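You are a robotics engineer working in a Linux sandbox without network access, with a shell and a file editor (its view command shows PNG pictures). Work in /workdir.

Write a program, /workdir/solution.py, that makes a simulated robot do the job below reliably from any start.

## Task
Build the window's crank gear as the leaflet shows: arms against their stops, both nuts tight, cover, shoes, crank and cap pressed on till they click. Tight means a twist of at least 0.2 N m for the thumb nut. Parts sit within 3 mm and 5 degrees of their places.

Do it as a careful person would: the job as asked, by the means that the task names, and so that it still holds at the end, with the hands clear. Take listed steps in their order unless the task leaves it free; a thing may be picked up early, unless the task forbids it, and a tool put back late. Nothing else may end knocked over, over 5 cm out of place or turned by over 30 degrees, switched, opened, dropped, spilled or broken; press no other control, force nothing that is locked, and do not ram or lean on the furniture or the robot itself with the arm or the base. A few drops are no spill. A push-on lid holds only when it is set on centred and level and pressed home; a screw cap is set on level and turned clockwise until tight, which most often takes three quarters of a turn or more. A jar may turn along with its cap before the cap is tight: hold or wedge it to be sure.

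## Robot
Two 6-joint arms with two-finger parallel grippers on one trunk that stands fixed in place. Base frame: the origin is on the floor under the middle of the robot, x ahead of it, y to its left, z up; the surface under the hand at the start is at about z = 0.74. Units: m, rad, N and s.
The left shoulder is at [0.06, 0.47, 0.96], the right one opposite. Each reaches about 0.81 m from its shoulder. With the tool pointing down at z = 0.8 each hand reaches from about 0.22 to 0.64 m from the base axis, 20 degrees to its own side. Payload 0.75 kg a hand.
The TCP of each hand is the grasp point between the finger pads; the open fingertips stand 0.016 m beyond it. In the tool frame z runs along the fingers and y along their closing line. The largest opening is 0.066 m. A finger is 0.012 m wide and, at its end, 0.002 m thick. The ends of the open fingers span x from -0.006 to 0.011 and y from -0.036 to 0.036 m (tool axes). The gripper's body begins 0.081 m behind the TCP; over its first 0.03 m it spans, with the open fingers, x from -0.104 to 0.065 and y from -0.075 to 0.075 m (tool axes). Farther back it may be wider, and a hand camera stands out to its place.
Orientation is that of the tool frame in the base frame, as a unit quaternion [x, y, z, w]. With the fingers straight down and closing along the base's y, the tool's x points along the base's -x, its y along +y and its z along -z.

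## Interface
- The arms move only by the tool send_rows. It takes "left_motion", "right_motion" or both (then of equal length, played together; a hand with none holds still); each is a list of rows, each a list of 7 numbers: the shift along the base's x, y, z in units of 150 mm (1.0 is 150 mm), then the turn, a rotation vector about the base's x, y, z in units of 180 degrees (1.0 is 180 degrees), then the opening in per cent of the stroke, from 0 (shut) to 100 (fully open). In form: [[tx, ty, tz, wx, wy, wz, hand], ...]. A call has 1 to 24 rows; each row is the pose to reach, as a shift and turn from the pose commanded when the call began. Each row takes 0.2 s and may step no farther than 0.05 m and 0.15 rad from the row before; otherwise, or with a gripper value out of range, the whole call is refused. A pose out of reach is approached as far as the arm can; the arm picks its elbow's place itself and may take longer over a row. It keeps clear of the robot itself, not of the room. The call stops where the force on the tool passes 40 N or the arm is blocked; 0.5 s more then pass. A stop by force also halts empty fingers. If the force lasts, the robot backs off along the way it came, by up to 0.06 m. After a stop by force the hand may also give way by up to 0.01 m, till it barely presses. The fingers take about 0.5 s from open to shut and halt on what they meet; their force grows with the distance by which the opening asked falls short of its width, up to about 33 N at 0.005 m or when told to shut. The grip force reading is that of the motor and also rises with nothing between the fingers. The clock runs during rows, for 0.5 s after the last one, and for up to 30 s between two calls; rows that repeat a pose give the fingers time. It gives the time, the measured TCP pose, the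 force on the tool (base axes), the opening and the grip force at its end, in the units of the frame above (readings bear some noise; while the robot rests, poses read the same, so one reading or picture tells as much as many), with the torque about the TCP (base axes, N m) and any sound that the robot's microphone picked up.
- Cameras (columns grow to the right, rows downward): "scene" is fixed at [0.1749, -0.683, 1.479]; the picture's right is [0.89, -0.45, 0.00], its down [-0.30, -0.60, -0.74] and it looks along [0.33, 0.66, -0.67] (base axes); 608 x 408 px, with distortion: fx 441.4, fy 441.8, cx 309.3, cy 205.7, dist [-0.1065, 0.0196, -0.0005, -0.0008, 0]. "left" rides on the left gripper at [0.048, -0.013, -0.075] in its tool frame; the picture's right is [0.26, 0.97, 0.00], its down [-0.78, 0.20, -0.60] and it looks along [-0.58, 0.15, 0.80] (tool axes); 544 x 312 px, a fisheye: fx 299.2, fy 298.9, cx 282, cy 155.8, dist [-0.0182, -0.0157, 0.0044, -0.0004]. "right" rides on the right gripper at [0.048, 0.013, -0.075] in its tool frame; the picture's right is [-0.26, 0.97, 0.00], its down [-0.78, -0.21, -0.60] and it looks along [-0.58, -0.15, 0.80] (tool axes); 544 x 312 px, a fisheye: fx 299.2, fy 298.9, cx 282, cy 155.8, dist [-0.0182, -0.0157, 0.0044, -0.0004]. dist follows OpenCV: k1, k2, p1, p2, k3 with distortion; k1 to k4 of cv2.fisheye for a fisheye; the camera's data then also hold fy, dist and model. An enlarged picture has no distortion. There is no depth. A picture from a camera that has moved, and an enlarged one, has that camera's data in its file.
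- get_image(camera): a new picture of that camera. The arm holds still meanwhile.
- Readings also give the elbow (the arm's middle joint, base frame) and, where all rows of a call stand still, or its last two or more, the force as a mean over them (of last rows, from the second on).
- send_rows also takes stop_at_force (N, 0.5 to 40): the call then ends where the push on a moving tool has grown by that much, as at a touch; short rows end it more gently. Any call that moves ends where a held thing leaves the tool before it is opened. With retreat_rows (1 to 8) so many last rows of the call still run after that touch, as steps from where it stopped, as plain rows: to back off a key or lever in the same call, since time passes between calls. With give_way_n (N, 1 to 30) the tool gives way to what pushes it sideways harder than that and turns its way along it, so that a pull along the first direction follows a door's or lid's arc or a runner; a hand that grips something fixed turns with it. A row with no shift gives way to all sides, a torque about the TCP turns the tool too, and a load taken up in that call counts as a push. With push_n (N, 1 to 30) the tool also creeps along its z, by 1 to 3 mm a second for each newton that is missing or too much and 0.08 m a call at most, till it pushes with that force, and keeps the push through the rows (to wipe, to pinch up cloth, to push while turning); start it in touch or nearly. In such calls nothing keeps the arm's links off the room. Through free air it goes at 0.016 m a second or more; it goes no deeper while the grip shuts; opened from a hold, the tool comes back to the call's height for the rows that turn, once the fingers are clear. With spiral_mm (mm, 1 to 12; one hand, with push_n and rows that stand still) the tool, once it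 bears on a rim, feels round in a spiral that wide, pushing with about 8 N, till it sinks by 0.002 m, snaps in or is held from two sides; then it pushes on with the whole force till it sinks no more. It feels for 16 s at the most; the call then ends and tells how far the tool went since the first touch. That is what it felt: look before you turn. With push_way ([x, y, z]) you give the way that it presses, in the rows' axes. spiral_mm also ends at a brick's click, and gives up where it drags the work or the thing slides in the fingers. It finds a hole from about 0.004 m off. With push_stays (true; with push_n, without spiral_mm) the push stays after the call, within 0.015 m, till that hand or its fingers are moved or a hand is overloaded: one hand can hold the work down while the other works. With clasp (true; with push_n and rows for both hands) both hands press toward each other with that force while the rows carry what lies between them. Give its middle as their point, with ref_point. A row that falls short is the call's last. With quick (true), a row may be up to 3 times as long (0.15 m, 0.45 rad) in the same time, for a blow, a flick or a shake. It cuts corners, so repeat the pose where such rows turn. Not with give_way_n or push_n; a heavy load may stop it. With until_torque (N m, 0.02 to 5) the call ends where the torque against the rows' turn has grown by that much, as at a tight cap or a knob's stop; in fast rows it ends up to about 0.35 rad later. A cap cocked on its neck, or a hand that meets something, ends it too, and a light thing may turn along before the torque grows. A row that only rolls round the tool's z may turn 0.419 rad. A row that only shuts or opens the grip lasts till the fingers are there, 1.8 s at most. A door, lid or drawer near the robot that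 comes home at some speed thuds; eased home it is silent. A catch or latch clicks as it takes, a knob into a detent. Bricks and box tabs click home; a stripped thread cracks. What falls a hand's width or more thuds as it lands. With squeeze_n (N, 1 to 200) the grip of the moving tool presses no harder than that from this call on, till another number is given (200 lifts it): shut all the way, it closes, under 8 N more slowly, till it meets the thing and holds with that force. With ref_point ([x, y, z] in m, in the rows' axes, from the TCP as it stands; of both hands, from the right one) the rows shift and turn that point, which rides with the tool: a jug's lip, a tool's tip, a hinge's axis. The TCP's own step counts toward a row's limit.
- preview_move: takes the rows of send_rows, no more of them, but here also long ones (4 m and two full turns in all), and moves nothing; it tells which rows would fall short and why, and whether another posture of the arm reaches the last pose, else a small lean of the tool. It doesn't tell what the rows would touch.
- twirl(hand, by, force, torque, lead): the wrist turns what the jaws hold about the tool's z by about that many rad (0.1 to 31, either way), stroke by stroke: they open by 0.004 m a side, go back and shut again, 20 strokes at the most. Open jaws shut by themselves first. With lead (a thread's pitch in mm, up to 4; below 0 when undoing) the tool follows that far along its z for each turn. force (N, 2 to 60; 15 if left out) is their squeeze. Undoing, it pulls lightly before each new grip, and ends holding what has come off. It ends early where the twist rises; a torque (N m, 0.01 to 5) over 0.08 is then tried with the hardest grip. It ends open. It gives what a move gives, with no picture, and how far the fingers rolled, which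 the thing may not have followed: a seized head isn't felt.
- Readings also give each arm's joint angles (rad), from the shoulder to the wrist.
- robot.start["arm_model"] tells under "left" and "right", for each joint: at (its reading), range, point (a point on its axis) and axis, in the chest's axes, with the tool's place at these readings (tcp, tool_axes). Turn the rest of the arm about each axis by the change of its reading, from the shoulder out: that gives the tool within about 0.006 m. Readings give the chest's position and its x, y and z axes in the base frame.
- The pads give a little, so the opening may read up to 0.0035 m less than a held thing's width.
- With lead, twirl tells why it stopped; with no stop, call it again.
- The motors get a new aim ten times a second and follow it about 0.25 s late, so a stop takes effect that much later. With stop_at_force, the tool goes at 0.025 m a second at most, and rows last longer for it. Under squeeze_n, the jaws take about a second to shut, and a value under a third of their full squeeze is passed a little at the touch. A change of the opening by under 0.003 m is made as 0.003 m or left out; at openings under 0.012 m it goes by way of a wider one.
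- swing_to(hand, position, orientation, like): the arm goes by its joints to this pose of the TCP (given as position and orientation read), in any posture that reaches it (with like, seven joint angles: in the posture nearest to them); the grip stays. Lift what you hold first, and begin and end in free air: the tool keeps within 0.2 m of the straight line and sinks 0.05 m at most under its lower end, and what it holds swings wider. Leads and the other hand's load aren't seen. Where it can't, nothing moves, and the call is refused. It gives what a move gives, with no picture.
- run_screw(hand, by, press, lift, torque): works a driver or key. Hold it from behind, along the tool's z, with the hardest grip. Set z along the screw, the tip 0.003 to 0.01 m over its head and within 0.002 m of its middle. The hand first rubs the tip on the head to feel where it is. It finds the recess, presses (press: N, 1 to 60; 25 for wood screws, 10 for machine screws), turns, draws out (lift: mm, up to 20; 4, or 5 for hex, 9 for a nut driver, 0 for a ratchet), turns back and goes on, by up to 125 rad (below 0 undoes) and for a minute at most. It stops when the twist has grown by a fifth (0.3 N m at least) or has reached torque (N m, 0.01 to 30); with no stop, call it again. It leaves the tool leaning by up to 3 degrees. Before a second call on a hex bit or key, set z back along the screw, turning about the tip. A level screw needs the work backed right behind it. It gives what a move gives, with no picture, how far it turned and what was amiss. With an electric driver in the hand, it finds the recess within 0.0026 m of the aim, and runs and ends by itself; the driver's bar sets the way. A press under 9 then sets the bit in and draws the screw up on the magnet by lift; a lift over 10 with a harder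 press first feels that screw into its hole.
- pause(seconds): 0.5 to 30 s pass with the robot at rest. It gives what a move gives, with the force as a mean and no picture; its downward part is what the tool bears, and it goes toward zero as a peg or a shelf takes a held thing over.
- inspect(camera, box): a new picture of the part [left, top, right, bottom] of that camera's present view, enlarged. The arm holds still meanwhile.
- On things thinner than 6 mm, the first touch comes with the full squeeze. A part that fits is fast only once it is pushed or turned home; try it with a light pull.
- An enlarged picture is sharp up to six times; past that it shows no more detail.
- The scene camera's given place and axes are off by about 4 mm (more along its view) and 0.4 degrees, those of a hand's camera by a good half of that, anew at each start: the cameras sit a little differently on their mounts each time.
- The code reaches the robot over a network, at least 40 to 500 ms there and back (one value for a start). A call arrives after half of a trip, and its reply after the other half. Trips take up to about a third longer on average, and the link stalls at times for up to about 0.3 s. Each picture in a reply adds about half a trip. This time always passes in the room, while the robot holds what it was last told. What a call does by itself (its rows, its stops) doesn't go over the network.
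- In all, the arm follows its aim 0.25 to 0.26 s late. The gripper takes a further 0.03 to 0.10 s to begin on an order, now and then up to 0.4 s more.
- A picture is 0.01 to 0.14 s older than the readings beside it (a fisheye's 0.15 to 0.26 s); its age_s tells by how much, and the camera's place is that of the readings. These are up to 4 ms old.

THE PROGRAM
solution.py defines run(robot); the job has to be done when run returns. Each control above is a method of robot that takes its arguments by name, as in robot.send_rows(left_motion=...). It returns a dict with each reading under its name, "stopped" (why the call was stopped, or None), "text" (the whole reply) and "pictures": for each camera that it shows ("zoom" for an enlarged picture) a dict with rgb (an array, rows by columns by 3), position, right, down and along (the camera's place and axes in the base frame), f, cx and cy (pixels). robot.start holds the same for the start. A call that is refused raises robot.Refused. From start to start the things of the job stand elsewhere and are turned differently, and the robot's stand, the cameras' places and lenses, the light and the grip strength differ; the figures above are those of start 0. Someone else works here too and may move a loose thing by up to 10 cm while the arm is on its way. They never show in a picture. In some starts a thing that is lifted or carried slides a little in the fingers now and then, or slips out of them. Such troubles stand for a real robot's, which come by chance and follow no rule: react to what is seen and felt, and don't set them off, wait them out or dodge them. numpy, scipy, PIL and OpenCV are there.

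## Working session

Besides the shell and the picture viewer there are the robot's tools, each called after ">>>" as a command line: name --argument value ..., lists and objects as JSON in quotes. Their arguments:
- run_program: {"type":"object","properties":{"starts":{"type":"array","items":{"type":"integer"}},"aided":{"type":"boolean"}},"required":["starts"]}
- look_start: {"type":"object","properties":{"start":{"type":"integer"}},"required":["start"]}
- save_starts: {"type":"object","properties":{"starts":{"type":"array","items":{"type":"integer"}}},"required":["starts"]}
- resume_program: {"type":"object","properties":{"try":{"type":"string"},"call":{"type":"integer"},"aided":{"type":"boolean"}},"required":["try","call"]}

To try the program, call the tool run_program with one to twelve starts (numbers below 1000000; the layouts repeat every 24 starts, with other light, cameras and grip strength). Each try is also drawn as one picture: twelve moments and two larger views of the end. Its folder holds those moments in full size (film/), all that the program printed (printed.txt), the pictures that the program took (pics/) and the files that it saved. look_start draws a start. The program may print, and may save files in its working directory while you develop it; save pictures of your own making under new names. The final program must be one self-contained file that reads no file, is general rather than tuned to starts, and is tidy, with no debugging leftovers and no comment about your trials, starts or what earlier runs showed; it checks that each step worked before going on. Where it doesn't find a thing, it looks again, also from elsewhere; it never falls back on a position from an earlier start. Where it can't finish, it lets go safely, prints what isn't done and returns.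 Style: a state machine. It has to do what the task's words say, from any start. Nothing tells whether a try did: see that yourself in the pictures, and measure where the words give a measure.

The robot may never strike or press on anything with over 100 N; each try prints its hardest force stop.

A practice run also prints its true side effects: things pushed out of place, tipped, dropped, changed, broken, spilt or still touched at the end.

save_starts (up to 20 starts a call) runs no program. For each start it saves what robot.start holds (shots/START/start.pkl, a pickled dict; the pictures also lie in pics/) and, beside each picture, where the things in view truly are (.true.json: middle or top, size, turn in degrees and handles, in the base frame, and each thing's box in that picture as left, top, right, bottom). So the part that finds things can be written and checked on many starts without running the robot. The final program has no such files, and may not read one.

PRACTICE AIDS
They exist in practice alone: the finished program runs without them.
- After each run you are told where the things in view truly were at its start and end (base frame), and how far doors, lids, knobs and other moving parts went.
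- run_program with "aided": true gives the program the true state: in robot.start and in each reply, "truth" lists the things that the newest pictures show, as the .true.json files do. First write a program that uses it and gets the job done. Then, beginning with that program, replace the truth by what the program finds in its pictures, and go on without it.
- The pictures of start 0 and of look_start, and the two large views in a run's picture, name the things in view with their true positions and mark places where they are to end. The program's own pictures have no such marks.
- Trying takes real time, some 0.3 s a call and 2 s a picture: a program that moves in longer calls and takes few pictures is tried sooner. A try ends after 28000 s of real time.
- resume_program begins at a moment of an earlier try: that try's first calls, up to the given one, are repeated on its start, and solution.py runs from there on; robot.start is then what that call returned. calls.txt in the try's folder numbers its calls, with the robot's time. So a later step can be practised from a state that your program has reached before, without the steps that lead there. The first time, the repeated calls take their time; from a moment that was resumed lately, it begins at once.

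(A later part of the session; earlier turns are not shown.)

```bash
cd /workdir; ls -la /tmp/dump.pkl; ps aux | grep a_dump | head; wc -l src/*
```

```text
agent    10826  0.0  0.0   4320  2624 ?        S    08:56   0:00 grep a_dump
    88 src/a_head.py
   209 src/b_solids.py
   136 src/c_shapes.py
   108 src/d_camera.py
   106 src/e_fit.py
   302 src/f_arm.py
   193 src/g_survey.py
   309 src/h_plan.py
   197 src/i_cell.py
   397 src/j_handling.py
   319 src/k_job.py
  2364 totalls: cannot access '/tmp/dump.pkl': No such file or directory
```

```bash
cd /workdir; cat src/a_head.py src/d_camera.py src/e_fit.py
```

```text
"""Builds the window crank gear of the leaflet with two arms."""
import collections
import contextlib
import functools
import itertools

import cv2
import numpy as np
from scipy.linalg import block_diag
from scipy.sparse.csgraph import dijkstra
from scipy.spatial import ConvexHull
from scipy.spatial.transform import Rotation

MM = 1e-3
TABLE = 0.74
MAT = 0.7 * MM                          # so much of a thing's foot is hidden in the mat
UP = np.array([0.0, 0.0, 1.0])


# ---------------------------------------------------------------- frames

def rot_y(a):
    c, s = np.cos(a), np.sin(a)
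    return np.array([[c, 0, s], [0, 1, 0], [-s, 0, c]])


def rot_z(a):
    c, s = np.cos(a), np.sin(a)
    return np.array([[c, -s, 0], [s, c, 0], [0, 0, 1]])


def rot(vector):
    return cv2.Rodrigues(np.asarray(vector, float))[0]


def rotvec(matrix):
    return Rotation.from_matrix(matrix).as_rotvec()


def frame(place=(0, 0, 0), axes=None):
    T = np.eye(4)
    T[:3, 3] = place
    if axes is not None:
        T[:3, :3] = axes
    return T


def inverse(T):
    return frame(-T[:3, :3].T @ T[:3, 3], T[:3, :3].T)


def carry(T, points):
    return np.asarray(points, float) @ T[:3, :3].T + T[:3, 3]


def nudged(T, twist):
    """T shifted by twist[:3] and turned about its own origin by twist[3:], in its parent's axes."""
    return frame(T[:3, 3] + twist[:3], rot(twist[3:]) @ T[:3, :3])


def gap(A, B):
    """The twist that takes B to A."""
    return np.r_[A[:3, 3] - B[:3, 3], rotvec(A[:3, :3] @ B[:3, :3].T)]


def raised(T, height):
    return frame(T[:3, 3] + UP * height, T[:3, :3])


def about(point, turn):
    """The frame that turns things by a rotation vector about a point."""
    return frame(point, rot(turn)) @ frame(-point)


def yaw_of(T):
    return np.arctan2(T[1, 0], T[0, 0])


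def wrap(angle, period=2 * np.pi):
    return (angle + period / 2) % period - period / 2


def norm(v):
    return np.linalg.norm(v, axis=-1)


def unit(v):
    return v / (norm(v)[..., None] + 1e-12)


# ---------------------------------------------------------------- pictures

def screened(X, eye, bodies):
    """Which of the points X the (shape, pose) bodies hide from an eye."""
    hidden, way = np.zeros(len(X), bool), unit(X - eye)
    for shape, pose in bodies:
        middle = carry(pose, shape.middle) - eye
        near = np.flatnonzero((norm(np.cross(way, middle)) < shape.radius) & ~hidden)
        if len(near):
            back = inverse(pose)
            hidden[near] = shape.hides(carry(back, X[near]), carry(back, eye))
    return hidden


class View:
    """One picture with its lens; pose is the camera's frame (right, down, along) in the base frame."""

    def __init__(self, picture):
        self.rgb = np.ascontiguousarray(picture["rgb"])
        u, _, v = np.linalg.svd(np.array([picture[k] for k in ("right", "down", "along")], float).T)
        self.pose = frame(picture["position"], u @ v)
        self.focal = np.array([picture["f"], picture.get("fy", picture["f"])])
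        self.centre = np.array([picture["cx"], picture["cy"]])
        self.model, self.dist = picture.get("model"), picture.get("dist")
        self.size = np.array(self.rgb.shape[1::-1])
        self.tones = cv2.GaussianBlur(self.rgb.astype(np.float32), (0, 0), 0.6)
        self.gain = 8 / np.sqrt(cv2.GaussianBlur(self.tones.mean(2), (0, 0), 4) + 12)
        self.blockers = []

    def pixels(self, X):
        """Pixels of points given in the camera's frame."""
        k = self.dist
        if self.model == "fisheye":
            r = np.hypot(X[..., 0], X[..., 1]) + 1e-12
            t = np.minimum(np.arctan2(r, X[..., 2]), 1.5)
            s = t * t
            flat = X[..., :2] * (t * (1 + s * (k[0] + s * (k[1] + s * (k[2] + s * k[3])))) / r)[..., None]
        else:
            flat = X[..., :2] / np.maximum(X[..., 2:], 1e-4)
            if self.model is not None:
                x, y = flat[..., 0], flat[..., 1]
                s = np.minimum(x * x + y * y, 1.5)
                gain = 1 + s * (k[0] + s * (k[1] + s * k[4]))
                flat = np.stack([x * gain + 2 * k[2] * x * y + k[3] * (s + 2 * x * x),
                                 y * gain + 2 * k[3] * x * y + k[2] * (s + 2 * y * y)], -1)
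        return flat * self.focal + self.centre

    def project(self, X):
        return self.pixels(carry(inverse(self.pose), X))

    def scale_at(self, point):
        """Pixels per metre at a point."""
        return self.focal[0] / norm(point - self.pose[:3, 3])

    def shows(self, pixels, border=3):
        return ((pixels > border) & (pixels < self.size - 1 - border)).all(-1)

    def hidden(self, X, bodies):
        """Which base-frame points lie behind one of the (shape, pose) bodies or the hand's own fingers."""
        return screened(X, self.pose[:3, 3], [*bodies, *((s, self.pose @ T) for s, T in self.blockers)])

    def outline(self, shape, pose, others=(), most=500):
        """The shape's visible edge points and their tangents, in its own frame."""
        P, T = shape.edges(carry(inverse(pose), self.pose[:3, 3]))
        X = carry(pose, P)
        if X[:, 2].min() < TABLE + 0.006:
            X[:, 2] = np.maximum(X[:, 2], X[:, 2].min() + MAT)
        P = carry(inverse(pose), X)
        keep = np.flatnonzero(self.shows(self.project(X)))
        keep = keep[~self.hidden(X[keep], [(shape, pose), *others])]
        if len(keep) > most:
            keep = keep[np.linspace(0, len(keep) - 1, most).astype(int)]
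        return P[keep], T[keep]

    def trace(self, seen, P, T):
        """Pixels and picture normals of edge points; seen is the shape's frame in the camera's."""
        pixels = self.pixels(carry(seen, P))
        along = unit(self.pixels(carry(seen, P + 1e-4 * T)) - pixels)
        return pixels, np.stack([along[..., 1], -along[..., 0]], -1)

    def steps(self, pixels, normals, reach):
        """Colour steps along each normal: their offsets (px) and strengths, the four strongest."""
        s = np.arange(-reach - 1.5, reach + 1.6, 0.5)
        along = np.c_[-normals[:, 1], normals[:, 0]]
        strip = sum(sample(self.tones, (pixels + k * along)[:, None] + s[:, None] * normals[:, None])
                    for k in (-1, 0, 1)) / 3
        slope = norm(strip[:, 2:] - strip[:, :-2]) * sample(self.gain, pixels[:, None]) / np.sqrt(3)
        a, b, c = slope[:, :-2], slope[:, 1:-1], slope[:, 2:]
        strength = np.where((b > a) & (b >= c), b, 0)
        offset = s[2:-2] + 0.25 * (a - c) / np.minimum(a - 2 * b + c, -1e-6)
        best = np.argsort(-strength * np.exp(-0.5 * (s[2:-2] / reach) ** 2), 1)[:, :4]
        return np.take_along_axis(offset, best, 1), np.take_along_axis(strength, best, 1)


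def sample(image, pixels):
    pixels = np.asarray(pixels, np.float32)
    return cv2.remap(image, pixels[..., 0], pixels[..., 1], cv2.INTER_LINEAR, borderMode=cv2.BORDER_REPLICATE)


def match_steps(offsets, strengths, moved, width):
    """For edge points that have moved along their normals: what is left to go, and a weight."""
    rest = offsets - moved[:, None]
    faith = strengths ** 2 / (strengths ** 2 + 3.5 ** 2)
    fit = faith * np.exp(-0.5 * np.minimum(rest / width, 9) ** 2)
    best = np.argmax(fit * (strengths + 1e-3) ** 0.5, 1)[:, None]
    return np.take_along_axis(rest, best, 1)[:, 0], np.take_along_axis(fit, best, 1)[:, 0]


COMPASS = np.array([f(np.arange(8) * np.pi / 8) for f in (np.cos, np.sin)])


class Fit:
    """Where a shape was seen: pose, twist from the guess, its covariance, and the share of edges found.

    Poorest is that share among the edges that run the way in which the fewest were found."""

    def __init__(self, pose, twist, doubt, score=0, poorest=0, count=0):
        self.pose, self.twist, self.doubt, self.score, self.count = pose, twist[:6], doubt[:6, :6], score, count
        self.evidence, self.poorest = count * (score - 0.35), poorest
        self.swell = twist[6]  # dev


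def spreads(*sigmas):
    return np.diag(np.square(sigmas))


def refine(views, shape, guess, doubt, others=(), pivot=None, widths=(4, 2.5, 1.6, 1.1, 1), twist=np.zeros(6)):
    """Moves the shape, by a twist about the pivot with this covariance, until its edges lie on the pictures'.

    The shape may also swell a little, as blur and light make it seem to."""
    pivot = frame(carry(guess, shape.middle) if pivot is None else pivot)
    swell = np.clip(0.005 * shape.radius, 0.09 * MM, 0.3 * MM) / shape.radius
    firmness, twist = np.linalg.inv(block_diag(doubt, swell ** 2)), np.r_[twist, 0]
    for width in widths:
        moved = nudged(pivot, twist[:6])
        pose, found = moved @ inverse(pivot) @ guess, []
        for view in views:
            P, T = view.outline(shape, pose, others)
            if len(P) > 8:
                P = P + twist[6] * (P - shape.middle)
                X = carry(pose, P)
                pixels, normals = view.trace(inverse(view.pose) @ pose, P, T)
                G = (((view.project(X + 1e-5 * np.eye(3)[:, None]) - pixels) * normals).sum(-1) / 1e-5).T
                slopes = np.c_[G, np.cross(X - moved[:3, 3], G), (G * (X - carry(pose, shape.middle))).sum(1)]
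                found.append((slopes, normals, *view.steps(pixels, normals, 2.5 * width)))
        if not found:
            return Fit(guess, np.zeros(7), doubt)
        A, normals, offsets, strengths = (np.vstack(f) for f in zip(*found))
        step, trust = np.zeros(7), min(1, 80 * len(found) / len(A)) / (0.6 * width) ** 2
        for _ in range(4):
            rest, weight = match_steps(offsets, strengths, A @ step, width)
            H = A.T @ (A * weight[:, None]) * trust + firmness
            step += np.linalg.solve(H, A.T @ (rest * weight) * trust - firmness @ (twist + step))
        twist = twist + step
    score = weight.mean() - 0.004 * max(0, firmness[6, 6] * twist[6] ** 2 - 4)
    facing = (normals @ COMPASS) ** 6 + 1e-9
    poorest = (weight @ facing / facing.sum(0)).min()
    return Fit(nudged(pivot, twist[:6]) @ inverse(pivot) @ guess, twist, np.linalg.inv(H), score, poorest, len(A))


def grain_of(image, blur):
    """Which way the edges of a picture run: doubled angles as vectors, at most 1 long."""
    soft = cv2.GaussianBlur(image, (0, 0), blur)
    gx, gy = cv2.Sobel(soft, -1, 1, 0) / 8, cv2.Sobel(soft, -1, 0, 1) / 8
    a, b, c = (gx * gx).mean(2), (gx * gy).mean(2), (gy * gy).mean(2)
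    faint = (cv2.GaussianBlur(soft.mean(2), (0, 0), 4) + 12) * 0.08 / blur ** 1.5
    return np.dstack([a - c, 2 * b]) / (a + c + faint)[..., None]


def doubled(normals):
    return np.stack([normals[..., 0] ** 2 - normals[..., 1] ** 2, 2 * normals[..., 0] * normals[..., 1]], -1)


def hunt(view, shape, guess, doubt, others, pivot):
    """The twists about the pivot, out to three times the doubt, at which the shape's edges lie best on the picture's."""
    P, T = view.outline(shape, guess, others, 120)
    if len(P) < 12:
        return []
    X, root = carry(guess, P) - pivot, np.linalg.cholesky(doubt)
    pixels, normals = view.trace(inverse(view.pose) @ guess, P, T)
    moves = np.array([(view.project(pivot + X + 1e-3 * (t[:3] + np.cross(t[3:], X))) - pixels).ravel() for t in root.T])
    ways, sizes, _ = np.linalg.svd(moves * 1e3 / np.sqrt(len(P)), full_matrices=False)
    cell = 2.5
    while np.prod(2 * (3 * sizes / cell).astype(int) + 1) > 25000:
        cell *= 1.1
    ticks = [np.arange(-int(3 * s / cell), int(3 * s / cell) + 1) * cell / s for s in np.maximum(sizes, 1e-6)]
    grid = np.stack(np.meshgrid(*ticks), -1).reshape(-1, 6)
    grid = grid[norm(grid) < 3.3]
    twists = grid @ (root @ ways).T
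    pixels = view.project(pivot + twists[:, None, :3] + X @ Rotation.from_rotvec(-twists[:, 3:]).as_matrix())
    grain = sample(grain_of(view.tones, 0.5 * cell), pixels)
    score = ((grain * doubled(normals)).sum(-1) * view.shows(pixels)).mean(1) - 0.003 * norm(grid) ** 2
    best = []
    while len(best) < 4 and score.max() > 0:
        best.append(np.argmax(score))
        score[norm((grid - grid[best[-1]]) * sizes) < 2.1 * cell] = 0
    return [(twists[i], cell) for i in best]


def locate(views, shape, guess, doubt, others=(), pivot=None):
    """The best fit of the shape to the views within the doubt about its guessed pose."""
    pivot = carry(guess, shape.middle) if pivot is None else pivot
    fits = [refine(views, shape, guess, doubt, others, pivot, [*(w for w in (9, 6, 4, 2.5) if w < 1.5 * cell), 1.6, 1.1, 1], twist)
            for twist, cell in hunt(views[-1], shape, guess, doubt, others, pivot) or [(np.zeros(6), 3)]]
    return max(fits, key=lambda f: f.score - 0.002 * f.twist @ np.linalg.solve(doubt, f.twist))


def peaks(score, size):
    """Flat indices of the local maxima, best first."""
    score = score.astype(np.float32)
    tops = np.flatnonzero(score >= cv2.dilate(score, np.ones((size, size))))
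    return tops[np.argsort(-score.ravel()[tops])]
```

```bash
cd /workdir; cat src/g_survey.py src/i_cell.py
```

```text
# ---------------------------------------------------------------- finding things on the table

BENCH = np.array([[0.2, -0.48], [0.8, 0.5]])


class Part:
    """A thing of the kit and where it was last seen; seat is set once it has been fitted.

    One that was found in a picture has a merit, and the place of the eye that saw it."""

    def __init__(self, kind, pose, merit=0.0, eye=None):
        self.kind, self.pose, self.merit, self.eye, self.seat = kind, pose, merit, eye, None

    @property
    def body(self):
        return self.kind.shape, self.pose

    @property
    def middle(self):
        return carry(self.pose, self.kind.shape.middle)

    @property
    def points(self):
        return carry(self.pose, self.kind.shape.sample)

    @property
    def cloud(self):
        return carry(self.pose, self.kind.shape.cloud)

    @property
    def rest(self):
        """The way of lying that is nearest to the part's pose."""
        ups = (self.pose @ self.kind.turns)[:, 2, :3]
        return max(self.kind.rests, key=lambda rest: (ups @ rest[2, :3]).max())

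    @property
    def lookalikes(self):
        """The part's pose, and the one that is easily mistaken for it."""
        middle = self.kind.shape.middle
        if self.kind in (COVER, PLATE):
            return [self.pose, self.pose @ frame(middle * [2, 2, 0], rot_z(np.pi))]
        if self.kind in (BUSHING, NUT, COLLAR, SHOE, CAP):
            return [self.pose, self.pose @ frame(2 * middle, rot_y(np.pi))]
        return [self.pose]

    def doubt(self, shift, turn):
        """The covariance of the part's pose; its height and tilt are known where it lies on the table."""
        rest = self.rest
        height = self.middle[2] - TABLE - carry(rest, self.kind.shape.middle)[2]
        lies = abs(height) < 0.003 and (self.pose[2, :3] @ self.kind.turns[:, :3, :3] @ rest[2, :3]).max() > 0.997
        turn *= 0.04 / min(0.04, self.kind.shape.radius)
        height, tilt = (0.0012, 0.005) if lies else (0.003, max(0.05, turn))
        return level_doubt(shift, height, tilt, turn if self.kind.period_at(self.pose) else 1e-4)

    def overlaps(self, other):
        small, large = sorted((self, other), key=lambda part: part.kind.shape.radius)
        points = carry(inverse(large.pose) @ small.pose, thinned(small.kind.shape.cloud, 300))
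        return (large.kind.shape.distance(points) < 0).mean() > 0.1


def level_doubt(shift, height, tilt, turn):
    return spreads(shift, shift, height, tilt, tilt, turn)


def colour_of(views, part):
    """The part's middle colour in the views that show it."""
    points = carry(part.pose, thinned(part.kind.shape.cloud, 400))
    found = []
    for view in views:
        pixels = view.project(points)
        found.append(sample(view.tones, pixels[None])[0][view.shows(pixels) & ~view.hidden(points, ())])
    found = np.vstack(found)
    return np.median(found, 0) if len(found) > 40 else None


def colour_misfit(views, part):
    """How unlike its kind's colour the part shows, in units of what light and shade can do."""
    colour = colour_of(views, part)
    if colour is None:
        return np.inf
    ratio = np.log((colour + 12) / (part.kind.colour + 12))
    return np.hypot(norm(ratio - ratio.mean()) / 0.22, ratio.mean() / 0.45)


class Plan:
    """One level of the bench as seen from straight above, put together from views that share one eye."""

    CELL = 1 * MM

    def __init__(self, views, region, level=TABLE):
        self.views, self.low, self.level, self.eye = views, region[0], level, views[0].pose[:3, 3]
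        x, y = (np.arange(a, b, self.CELL) for a, b in region.T)
        self.ground = ground = np.stack([*np.meshgrid(x, y), np.full((len(y), len(x)), level)], -1)
        image, inside = np.zeros(ground.shape, np.float32), np.zeros(ground.shape[:2])
        for view in views:
            pixels = view.project(ground)
            depth = np.minimum(pixels, view.size - 1 - pixels).min(-1)
            better = depth > inside
            image[better], inside[better] = sample(view.tones, pixels)[better], depth[better]
        shown = cv2.erode((inside > 0).astype(np.float32), np.ones((7, 7)))[..., None]
        self.grain = {1: grain_of(image, 1.0) * shown, 2: cv2.pyrDown(grain_of(image, 1.6) * shown)}

    def flat(self, X):
        """Where points show on the level."""
        return self.eye[:2] + (X - self.eye)[:, :2] * (self.eye[2] - self.level) / (self.eye[2] - X[:, 2:])

    def erase(self, points):
        """Takes out the edges that these points account for."""
        spots = (self.flat(points) - self.low) / self.CELL
        for step, grain in self.grain.items():
            mask = np.zeros(grain.shape[:2], np.uint8)
            mask[tuple(np.clip((spots[:, ::-1] / step).round().astype(int), 0, np.array(mask.shape) - 1).T)] = 1
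            grain[cv2.dilate(mask, np.ones((7 - 2 * step,) * 2)) > 0] = 0

    def stencil(self, shape, pose, cell):
        """The shape's edges as they would show in the plan, and the pixel of its origin."""
        eye = carry(inverse(pose), self.eye)
        P, T = shape.edges(eye)
        keep = thinned(np.arange(len(P)), 700)
        keep = keep[~shape.hides(P[keep], eye)]
        a, b = self.flat(carry(pose, P[keep])), self.flat(carry(pose, P[keep] + 1e-4 * T[keep]))
        spots = np.round((a - pose[:2, 3]) / cell).astype(int)
        corner = np.minimum(spots.min(0), 0)
        stencil = np.zeros((*(np.maximum(spots.max(0), 0) - corner + 1)[::-1], 2), np.float32)
        stencil[tuple((spots - corner).T[::-1])] = -doubled(unit(b - a))
        return stencil / norm(stencil).sum(), -corner

    def candidates(self, kind, rest, room):
        """The places within the room where the edges of this kind, lying this way, lie best on the plan's."""
        shape, period, found = kind.shape, kind.period_at(rest), []
        slimness = (self.eye[2] - self.level) / carry(rest, shape.sample)[:, 2].max()
        if slimness < 1.7:
            return []
        step = 2 if shape.radius > 0.042 else 1
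        grain, cell = self.grain[step], step * self.CELL
        yaws = np.arange(0, period, min(0.26, 0.008 / shape.radius)) if period else [0]
        cuts = [np.linspace(0, n, 1 + int(np.ceil(n / min(170, 7 * slimness)))).astype(int) for n in grain.shape[1::-1]]
        for (x0, x1), (y0, y1) in itertools.product(*(list(zip(c, c[1:])) for c in cuts)):
            centre = np.r_[self.low + cell * np.array([x0 + x1, y0 + y1]) / 2, self.level]
            free = room[::step, ::step][y0:y1, x0:x1]
            for yaw in yaws if free.any() and grain[y0:y1, x0:x1].any() else ():
                lying = frame(axes=rot_z(yaw)) @ rest
                stencil, (u, v) = self.stencil(shape, frame(centre) @ lying, cell)
                size = x1 - x0 + stencil.shape[1] - 1, y1 - y0 + stencil.shape[0] - 1
                window = cv2.warpAffine(grain, np.float32([[1, 0, u - x0], [0, 1, v - y0]]), size, flags=cv2.INTER_NEAREST)
                score = cv2.matchTemplate(window, stencil, cv2.TM_CCORR) * free
                for i in peaks(score, 9)[:2 if period else 8]:
                    place = self.low + cell * np.array([x0 + i % (x1 - x0), y0 + i // (x1 - x0)])
                    found.append(Part(kind, frame([*place, self.level]) @ lying, score.flat[i]))
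        return distinct(found, 80)


def distinct(parts, most):
    """The best of these parts, leaving out those that lie as a better one does."""
    kept = []
    for part in sorted(parts, key=lambda p: -p.merit):
        if not any(norm(part.pose[:3, 3] - k.pose[:3, 3]) < 0.008 and (part.pose[:3, :3] * k.pose[:3, :3]).sum() > 2.7
                   for k in kept):
            kept.append(part)
            if len(kept) == most:
                break
    return kept


def shown_share(views, part, others):
    """How much of a part the views show."""
    points = thinned(part.points, 80)
    return (np.any([view.shows(view.project(points)) for view in views], 0) & ~views[0].hidden(points, others)).mean()


def judged(views, part, others=()):
    """A candidate fitted to the views that show it, with a merit from its edges and its colour; or None."""
    kind = part.kind
    views = [v for v in views if v.shows(v.project(part.middle), -0.5 * kind.shape.radius * v.scale_at(part.middle))]
    if not views or shown_share(views, part, others) < 0.3 or colour_misfit(views, part) > 4:
        return None
    fit = refine(views, kind.shape, part.pose, part.doubt(0.004, 0.1), others, widths=(6, 4, 2.5, 1.6, 1.1, 1))
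    fitted = Part(kind, fit.pose, eye=views[0].pose[:3, 3])
    flaws = 0.03 * colour_misfit(views, fitted) ** 2 + 0.6 * max(0, 0.7 - shown_share(views, fitted, others))
    fitted.feat = (part.merit, fit.score, fit.poorest, colour_misfit(views, fitted), shown_share(views, fitted, others), fit.count)  # dev
    fitted.merit = 0.3 * part.merit + 0.7 * fit.score - min(flaws, 1)
    return fitted


def recognise(plan, kind, rests, lay=lambda part: [part], others=(), room=True):
    """The likeliest parts of a kind in the plan, best first; lay tells how a candidate could really lie."""
    found, room = [], np.broadcast_to(room, plan.ground.shape[:2])
    for rest in rests:
        laid = (part for candidate in plan.candidates(kind, rest, room) for part in lay(candidate))
        found += itertools.islice(filter(None, (judged(plan.views, part, others) for part in laid)), 15)
    return distinct(found, 6)


# ---------------------------------------------------------------- the work cell

class Cell:
    """The arms, the jig, the leaflet's board, the parts as last seen, and the phantoms: parts that were not there after all."""

    def __init__(self, robot):
        self.robot, self.jig, self.board, self.parts, self.phantoms = robot, None, None, [], []
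        self.arms = [Arm(robot, side) for side in ("left", "right")]
        self.busy, self.trained = None, set()

    def rest(self):
        if self.busy:
            self.busy.park()
        self.busy = None

    def engage(self, arm):
        """Makes room for this arm, and lets it learn its errors at its first turn."""
        if self.busy is not arm:
            self.rest()
            self.busy = arm
        if arm not in self.trained:
            self.train(arm)

    def bodies(self, *without):
        return [part.body for part in self.parts if part not in without]

    def others(self, *without):
        return [self.jig.body, *self.bodies(*without)]

    def terrain(self, *without):
        return Terrain(self.jig, self.board, [part for part in self.parts if part not in without])

    def viewpoint(self, arm, ground, place, distance, lean, swing, roll=0.0):
        """Joint readings at which the hand's camera has a place well in view from about this far, or None."""
        heading = np.arctan2(*(place - arm.shoulder[:3, 3])[1::-1]) + swing
        for farther, tilt in itertools.product((0, 0.04, 0.08), sorted(np.arange(-0.4, 0.7, 0.05), key=lambda t: abs(t - lean))):
            axes = attitude(heading, tilt) @ rot_z(roll)
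            eye = frame(axes=axes) @ arm.eye()
            q = arm.joints(frame(place - (distance + farther) * unit(eye[:3, 2] + 0.15 * eye[:3, 1]) - eye[:3, 3], axes))
            if usable(q) and 0.7 < q[2] < 2.45:
                points = arm.extent(q)
                if not near_body(points - 0.01) and (points[:, 2] > ground(points)).all():
                    return q
        return None

    def view_from(self, arm, q):
        self.engage(arm)
        arm.travel(q, STROKE)
        return arm.picture()

    def view_of(self, place, distance, lean, swing):
        """A picture of a place by a hand's camera, that of the busy arm if it gets there; or None."""
        for arm in sorted(self.arms, key=lambda a: (a is not self.busy, -a.outward * place[1])):
            if (q := self.viewpoint(arm, self.terrain().ground, place, distance, lean, swing)) is not None:
                return self.view_from(arm, q)
        return None

    def view_on(self, part):
        """A close picture of a part, from where it is least hidden and from another side than it was found from; or None."""
        ground, middle, points, choices = self.terrain().ground, part.middle, thinned(part.points, 60), []
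        for arm, lean, swing in itertools.product(self.arms, (0.2, -0.2), (0, 0.7, -0.7)):
            if (q := self.viewpoint(arm, ground, middle, 0.2 + 0.6 * part.kind.shape.radius, lean, swing)) is not None:
                eye = (arm.tool(q) @ arm.eye())[:3, 3]
                price = screened(points, eye, self.others(part)).mean() + 2 * norm(eye - middle) + 0.1 * (abs(swing) - lean)
                if part.eye is not None:
                    price += max(0, 0.4 - norm(unit(eye - middle) - unit(part.eye - middle)))
                choices.append((price + 0.5 * (arm is not self.busy), arm, q))
        return self.view_from(*min(choices, key=lambda choice: choice[0])[1:]) if choices else None

    def train(self, arm):
        """Shows the arm its own fingers, and the jig from several sides."""
        found, ground = 0, self.terrain().ground
        for aside, distance, lean, swing, roll, opening in [(0.02, 0.29, 0.1, 0, 0, 0.066), (0.04, 0.25, 0.3, 0.35, 0, 0.045),
                                                            (0, 0.26, 0.3, -0.4, 0.6, 0.03), (0.03, 0.25, 0.1, 0.1, -0.9, 0.066)]:
            q = self.viewpoint(arm, ground, self.jig.pose[:3, 3] + [0, aside * arm.outward, 0.03], distance, lean, swing, roll)
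            if q is not None:
                arm.travel(q, opening)
                view = arm.picture()
                view.blockers = []
                arm.sight(view, finger_edges(arm.width))
                view.blockers = [(finger_shape(arm.width), inverse(arm.eye()))]
                found += arm.sight(view, *self.jig.body, self.bodies()) is not None
        if found < 2:
            raise Setback(f"the {arm.side} hand's camera does not find the jig")
        self.trained.add(arm)

    def overview(self):
        """Enlarged pictures of the whole bench from the scene camera."""
        whole = View(self.robot.start["pictures"]["scene"])
        x, y = (np.linspace(a + 0.02, b - 0.02, 40) for a, b in BENCH.T)
        pixels = whole.project(np.stack([*np.meshgrid(x, y), np.full((40, 40), TABLE)], -1).reshape(-1, 3))
        pixels = pixels[whole.shows(pixels)]
        size = whole.size / np.clip(1 / (0.55 * MM * whole.scale_at(np.r_[BENCH.mean(0), TABLE])), 2, 6)
        views = []
        for tile in np.unique(((pixels - pixels.min(0)) / (0.9 * size)).astype(int), axis=0):
            low = np.clip(pixels.min(0) + (0.9 * tile - 0.05) * size, 0, whole.size - size)
            reply = self.robot.inspect(camera="scene", box=[int(c) for c in (*low, *(low + size))])
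            views.append(View(reply["pictures"]["zoom"]))
        return Plan(views, BENCH)

    def find_jig(self, plan):
        found = recognise(plan, JIG, JIG.rests)
        if not found or found[0].merit < 0.5:
            raise Setback("the jig is not to be seen")
        pose = found[0].pose
        self.jig = Part(JIG, frame([*pose[:2, 3], TABLE], rot_z(yaw_of(pose))))

    def find_board(self):
        """Finds the leaflet's board behind the jig, so as to keep clear of it."""
        view, guess = View(self.robot.get_image(camera="scene")["pictures"]["scene"]), self.jig.pose @ frame([-0.04, 0.14, 0])
        self.board = locate([view], BOARD, guess, spreads(0.02, 0.055, 0.001, 0.003, 0.003, 0.05), pivot=guess[:3, 3]).pose
        note("board", view, [], at=(inverse(self.jig.pose) @ self.board)[:2, 3])  # dev

    def missing(self, kinds=KINDS):
        return [kind for kind in kinds if sum(part.kind is kind for part in self.parts) < kind.count]

    def may_lie(self, part):
        """Whether a loose part could be there: at this station, and not where something else is."""
        (x, y, _), (u, v, _) = (carry(inverse(pose), part.middle) for pose in (self.jig.pose, self.board))
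        side = 0.33 if part.kind.leanings and part.pose[2, 2] < 0.95 else 0.39
        return (abs(x) < side and y < 0.25 and (abs(u) > 0.2 or v < 0.01)
                and not any(map(part.overlaps, [self.jig, *self.parts])))

    def credible(self, found, least=0.45):
        """The finds that could be missing parts, best first."""
        def merit(part):
            return part.merit - 0.12 * sum(p.kind is part.kind and part.overlaps(p) for p in self.phantoms)

        kept = []
        for part in sorted(found, key=merit, reverse=True):
            if merit(part) > least and self.missing([part.kind]) and self.may_lie(part) and not any(map(part.overlaps, kept)):
                kept.append(part)
        return kept

    def find_parts(self, plan):
        """Finds missing parts in the scene camera's plan, large ones first. Gives the faint or tipped finds."""
        def lay(part):
            return [part] if self.may_lie(part) else []

        for kinds, ways, least in ((KINDS[:5], 1, 0.55), (KINDS[5:], 1, 0.66), (KINDS, None, np.inf)):
            for part in (self.jig, *self.parts):
                plan.erase(part.cloud)
            found = [part for kind in self.missing(kinds)
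                     for part in recognise(plan, kind, kind.rests[:None if kind is CRANK else ways], lay)]
            while clear := self.credible(found, least):
                self.parts.append(clear[0])
        return self.credible(found, 0.4)

    def review(self, view, place):
        """Finds anew the loose parts near a place that a picture shows well, and gives up those that have gone."""
        for part in self.parts[:]:
            others = self.others(part)
            if not part.seat and norm(part.points - place).min() < 0.15 and shown_share([view], part, others) > 0.8:
                fit = locate([view], *part.body, part.doubt(0.003, 0.03), others)
                note("review", kind=part.kind.name, score=fit.score, poorest=fit.poorest, twist=fit.twist)  # dev
                if fit.score > 0.55:
                    part.pose = fit.pose
                elif fit.score < 0.35:
                    self.parts.remove(part)

    def scan(self, view, place):
        """What may be missing parts in a hand camera's picture of a place: on the table, or on or against what is there."""
        def lay(part):
            clearance = terrain.clearance(part.points)
            ways = [part] * int(clearance < 0.003)
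            if clearance < -0.002:
                ways.append(terrain.settled(part, view.pose[:3, 3]))
            return filter(self.may_lie, ways)

        self.review(view, place)
        terrain, region, bodies, found = self.terrain(), np.clip(place[:2] + [[-0.16], [0.16]], *BENCH), self.others(), []
        known = np.vstack([carry(pose, view.outline(shape, pose, bodies, 3000)[0]) for shape, pose in bodies])
        for level, area in [(TABLE, region), *terrain.levels(region)]:
            plan = Plan([view], area + [[-0.03], [0.03]], level)
            spots = plan.ground[::4, ::4].reshape(-1, 3)
            plan.erase(np.vstack([known, spots[view.hidden(spots, ())]]))
            for kind in self.missing():
                for ways, room in zip((kind.rests, kind.leanings), terrain.rooms(plan.ground, kind.shape.radius)):
                    found += recognise(plan, kind, ways, lay, bodies, room)
            if len(self.credible(found, 0.6)) >= len(self.missing()):
                break
        note("scan", view, [(p.kind, p.pose) for p in self.credible(found, 0.3)[:3]], found=[(p.kind.name, round(float(p.merit), 2)) for p in self.credible(found, 0.3)[:3]])  # dev
        return self.credible(found)[:4]

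    def spot(self, part, view):
        """Takes from a close picture where a loose part lies and which way round. False if it is not there."""
        fits = [locate([view], part.kind.shape, pose, part.doubt(0.005, 0.06), self.others(part)) for pose in part.lookalikes]
        fit = fits[np.argmax([f.evidence * trust for f, trust in zip(fits, (1.1, 1))])]
        seen = Part(part.kind, fit.pose)
        misfit = colour_misfit([view], seen)
        note("spot", view, [(part.kind, fit.pose)], score=fit.score, twist=fit.twist, misfit=misfit, ev=[round(float(f.evidence)) for f in fits], flip=fit is not fits[0])  # dev
        if fit.score < 0.5 or misfit > 4 or any(p is not part and p.kind is part.kind and seen.overlaps(p) for p in self.parts):
            return False
        part.pose, part.eye = fit.pose, None
        return True
```

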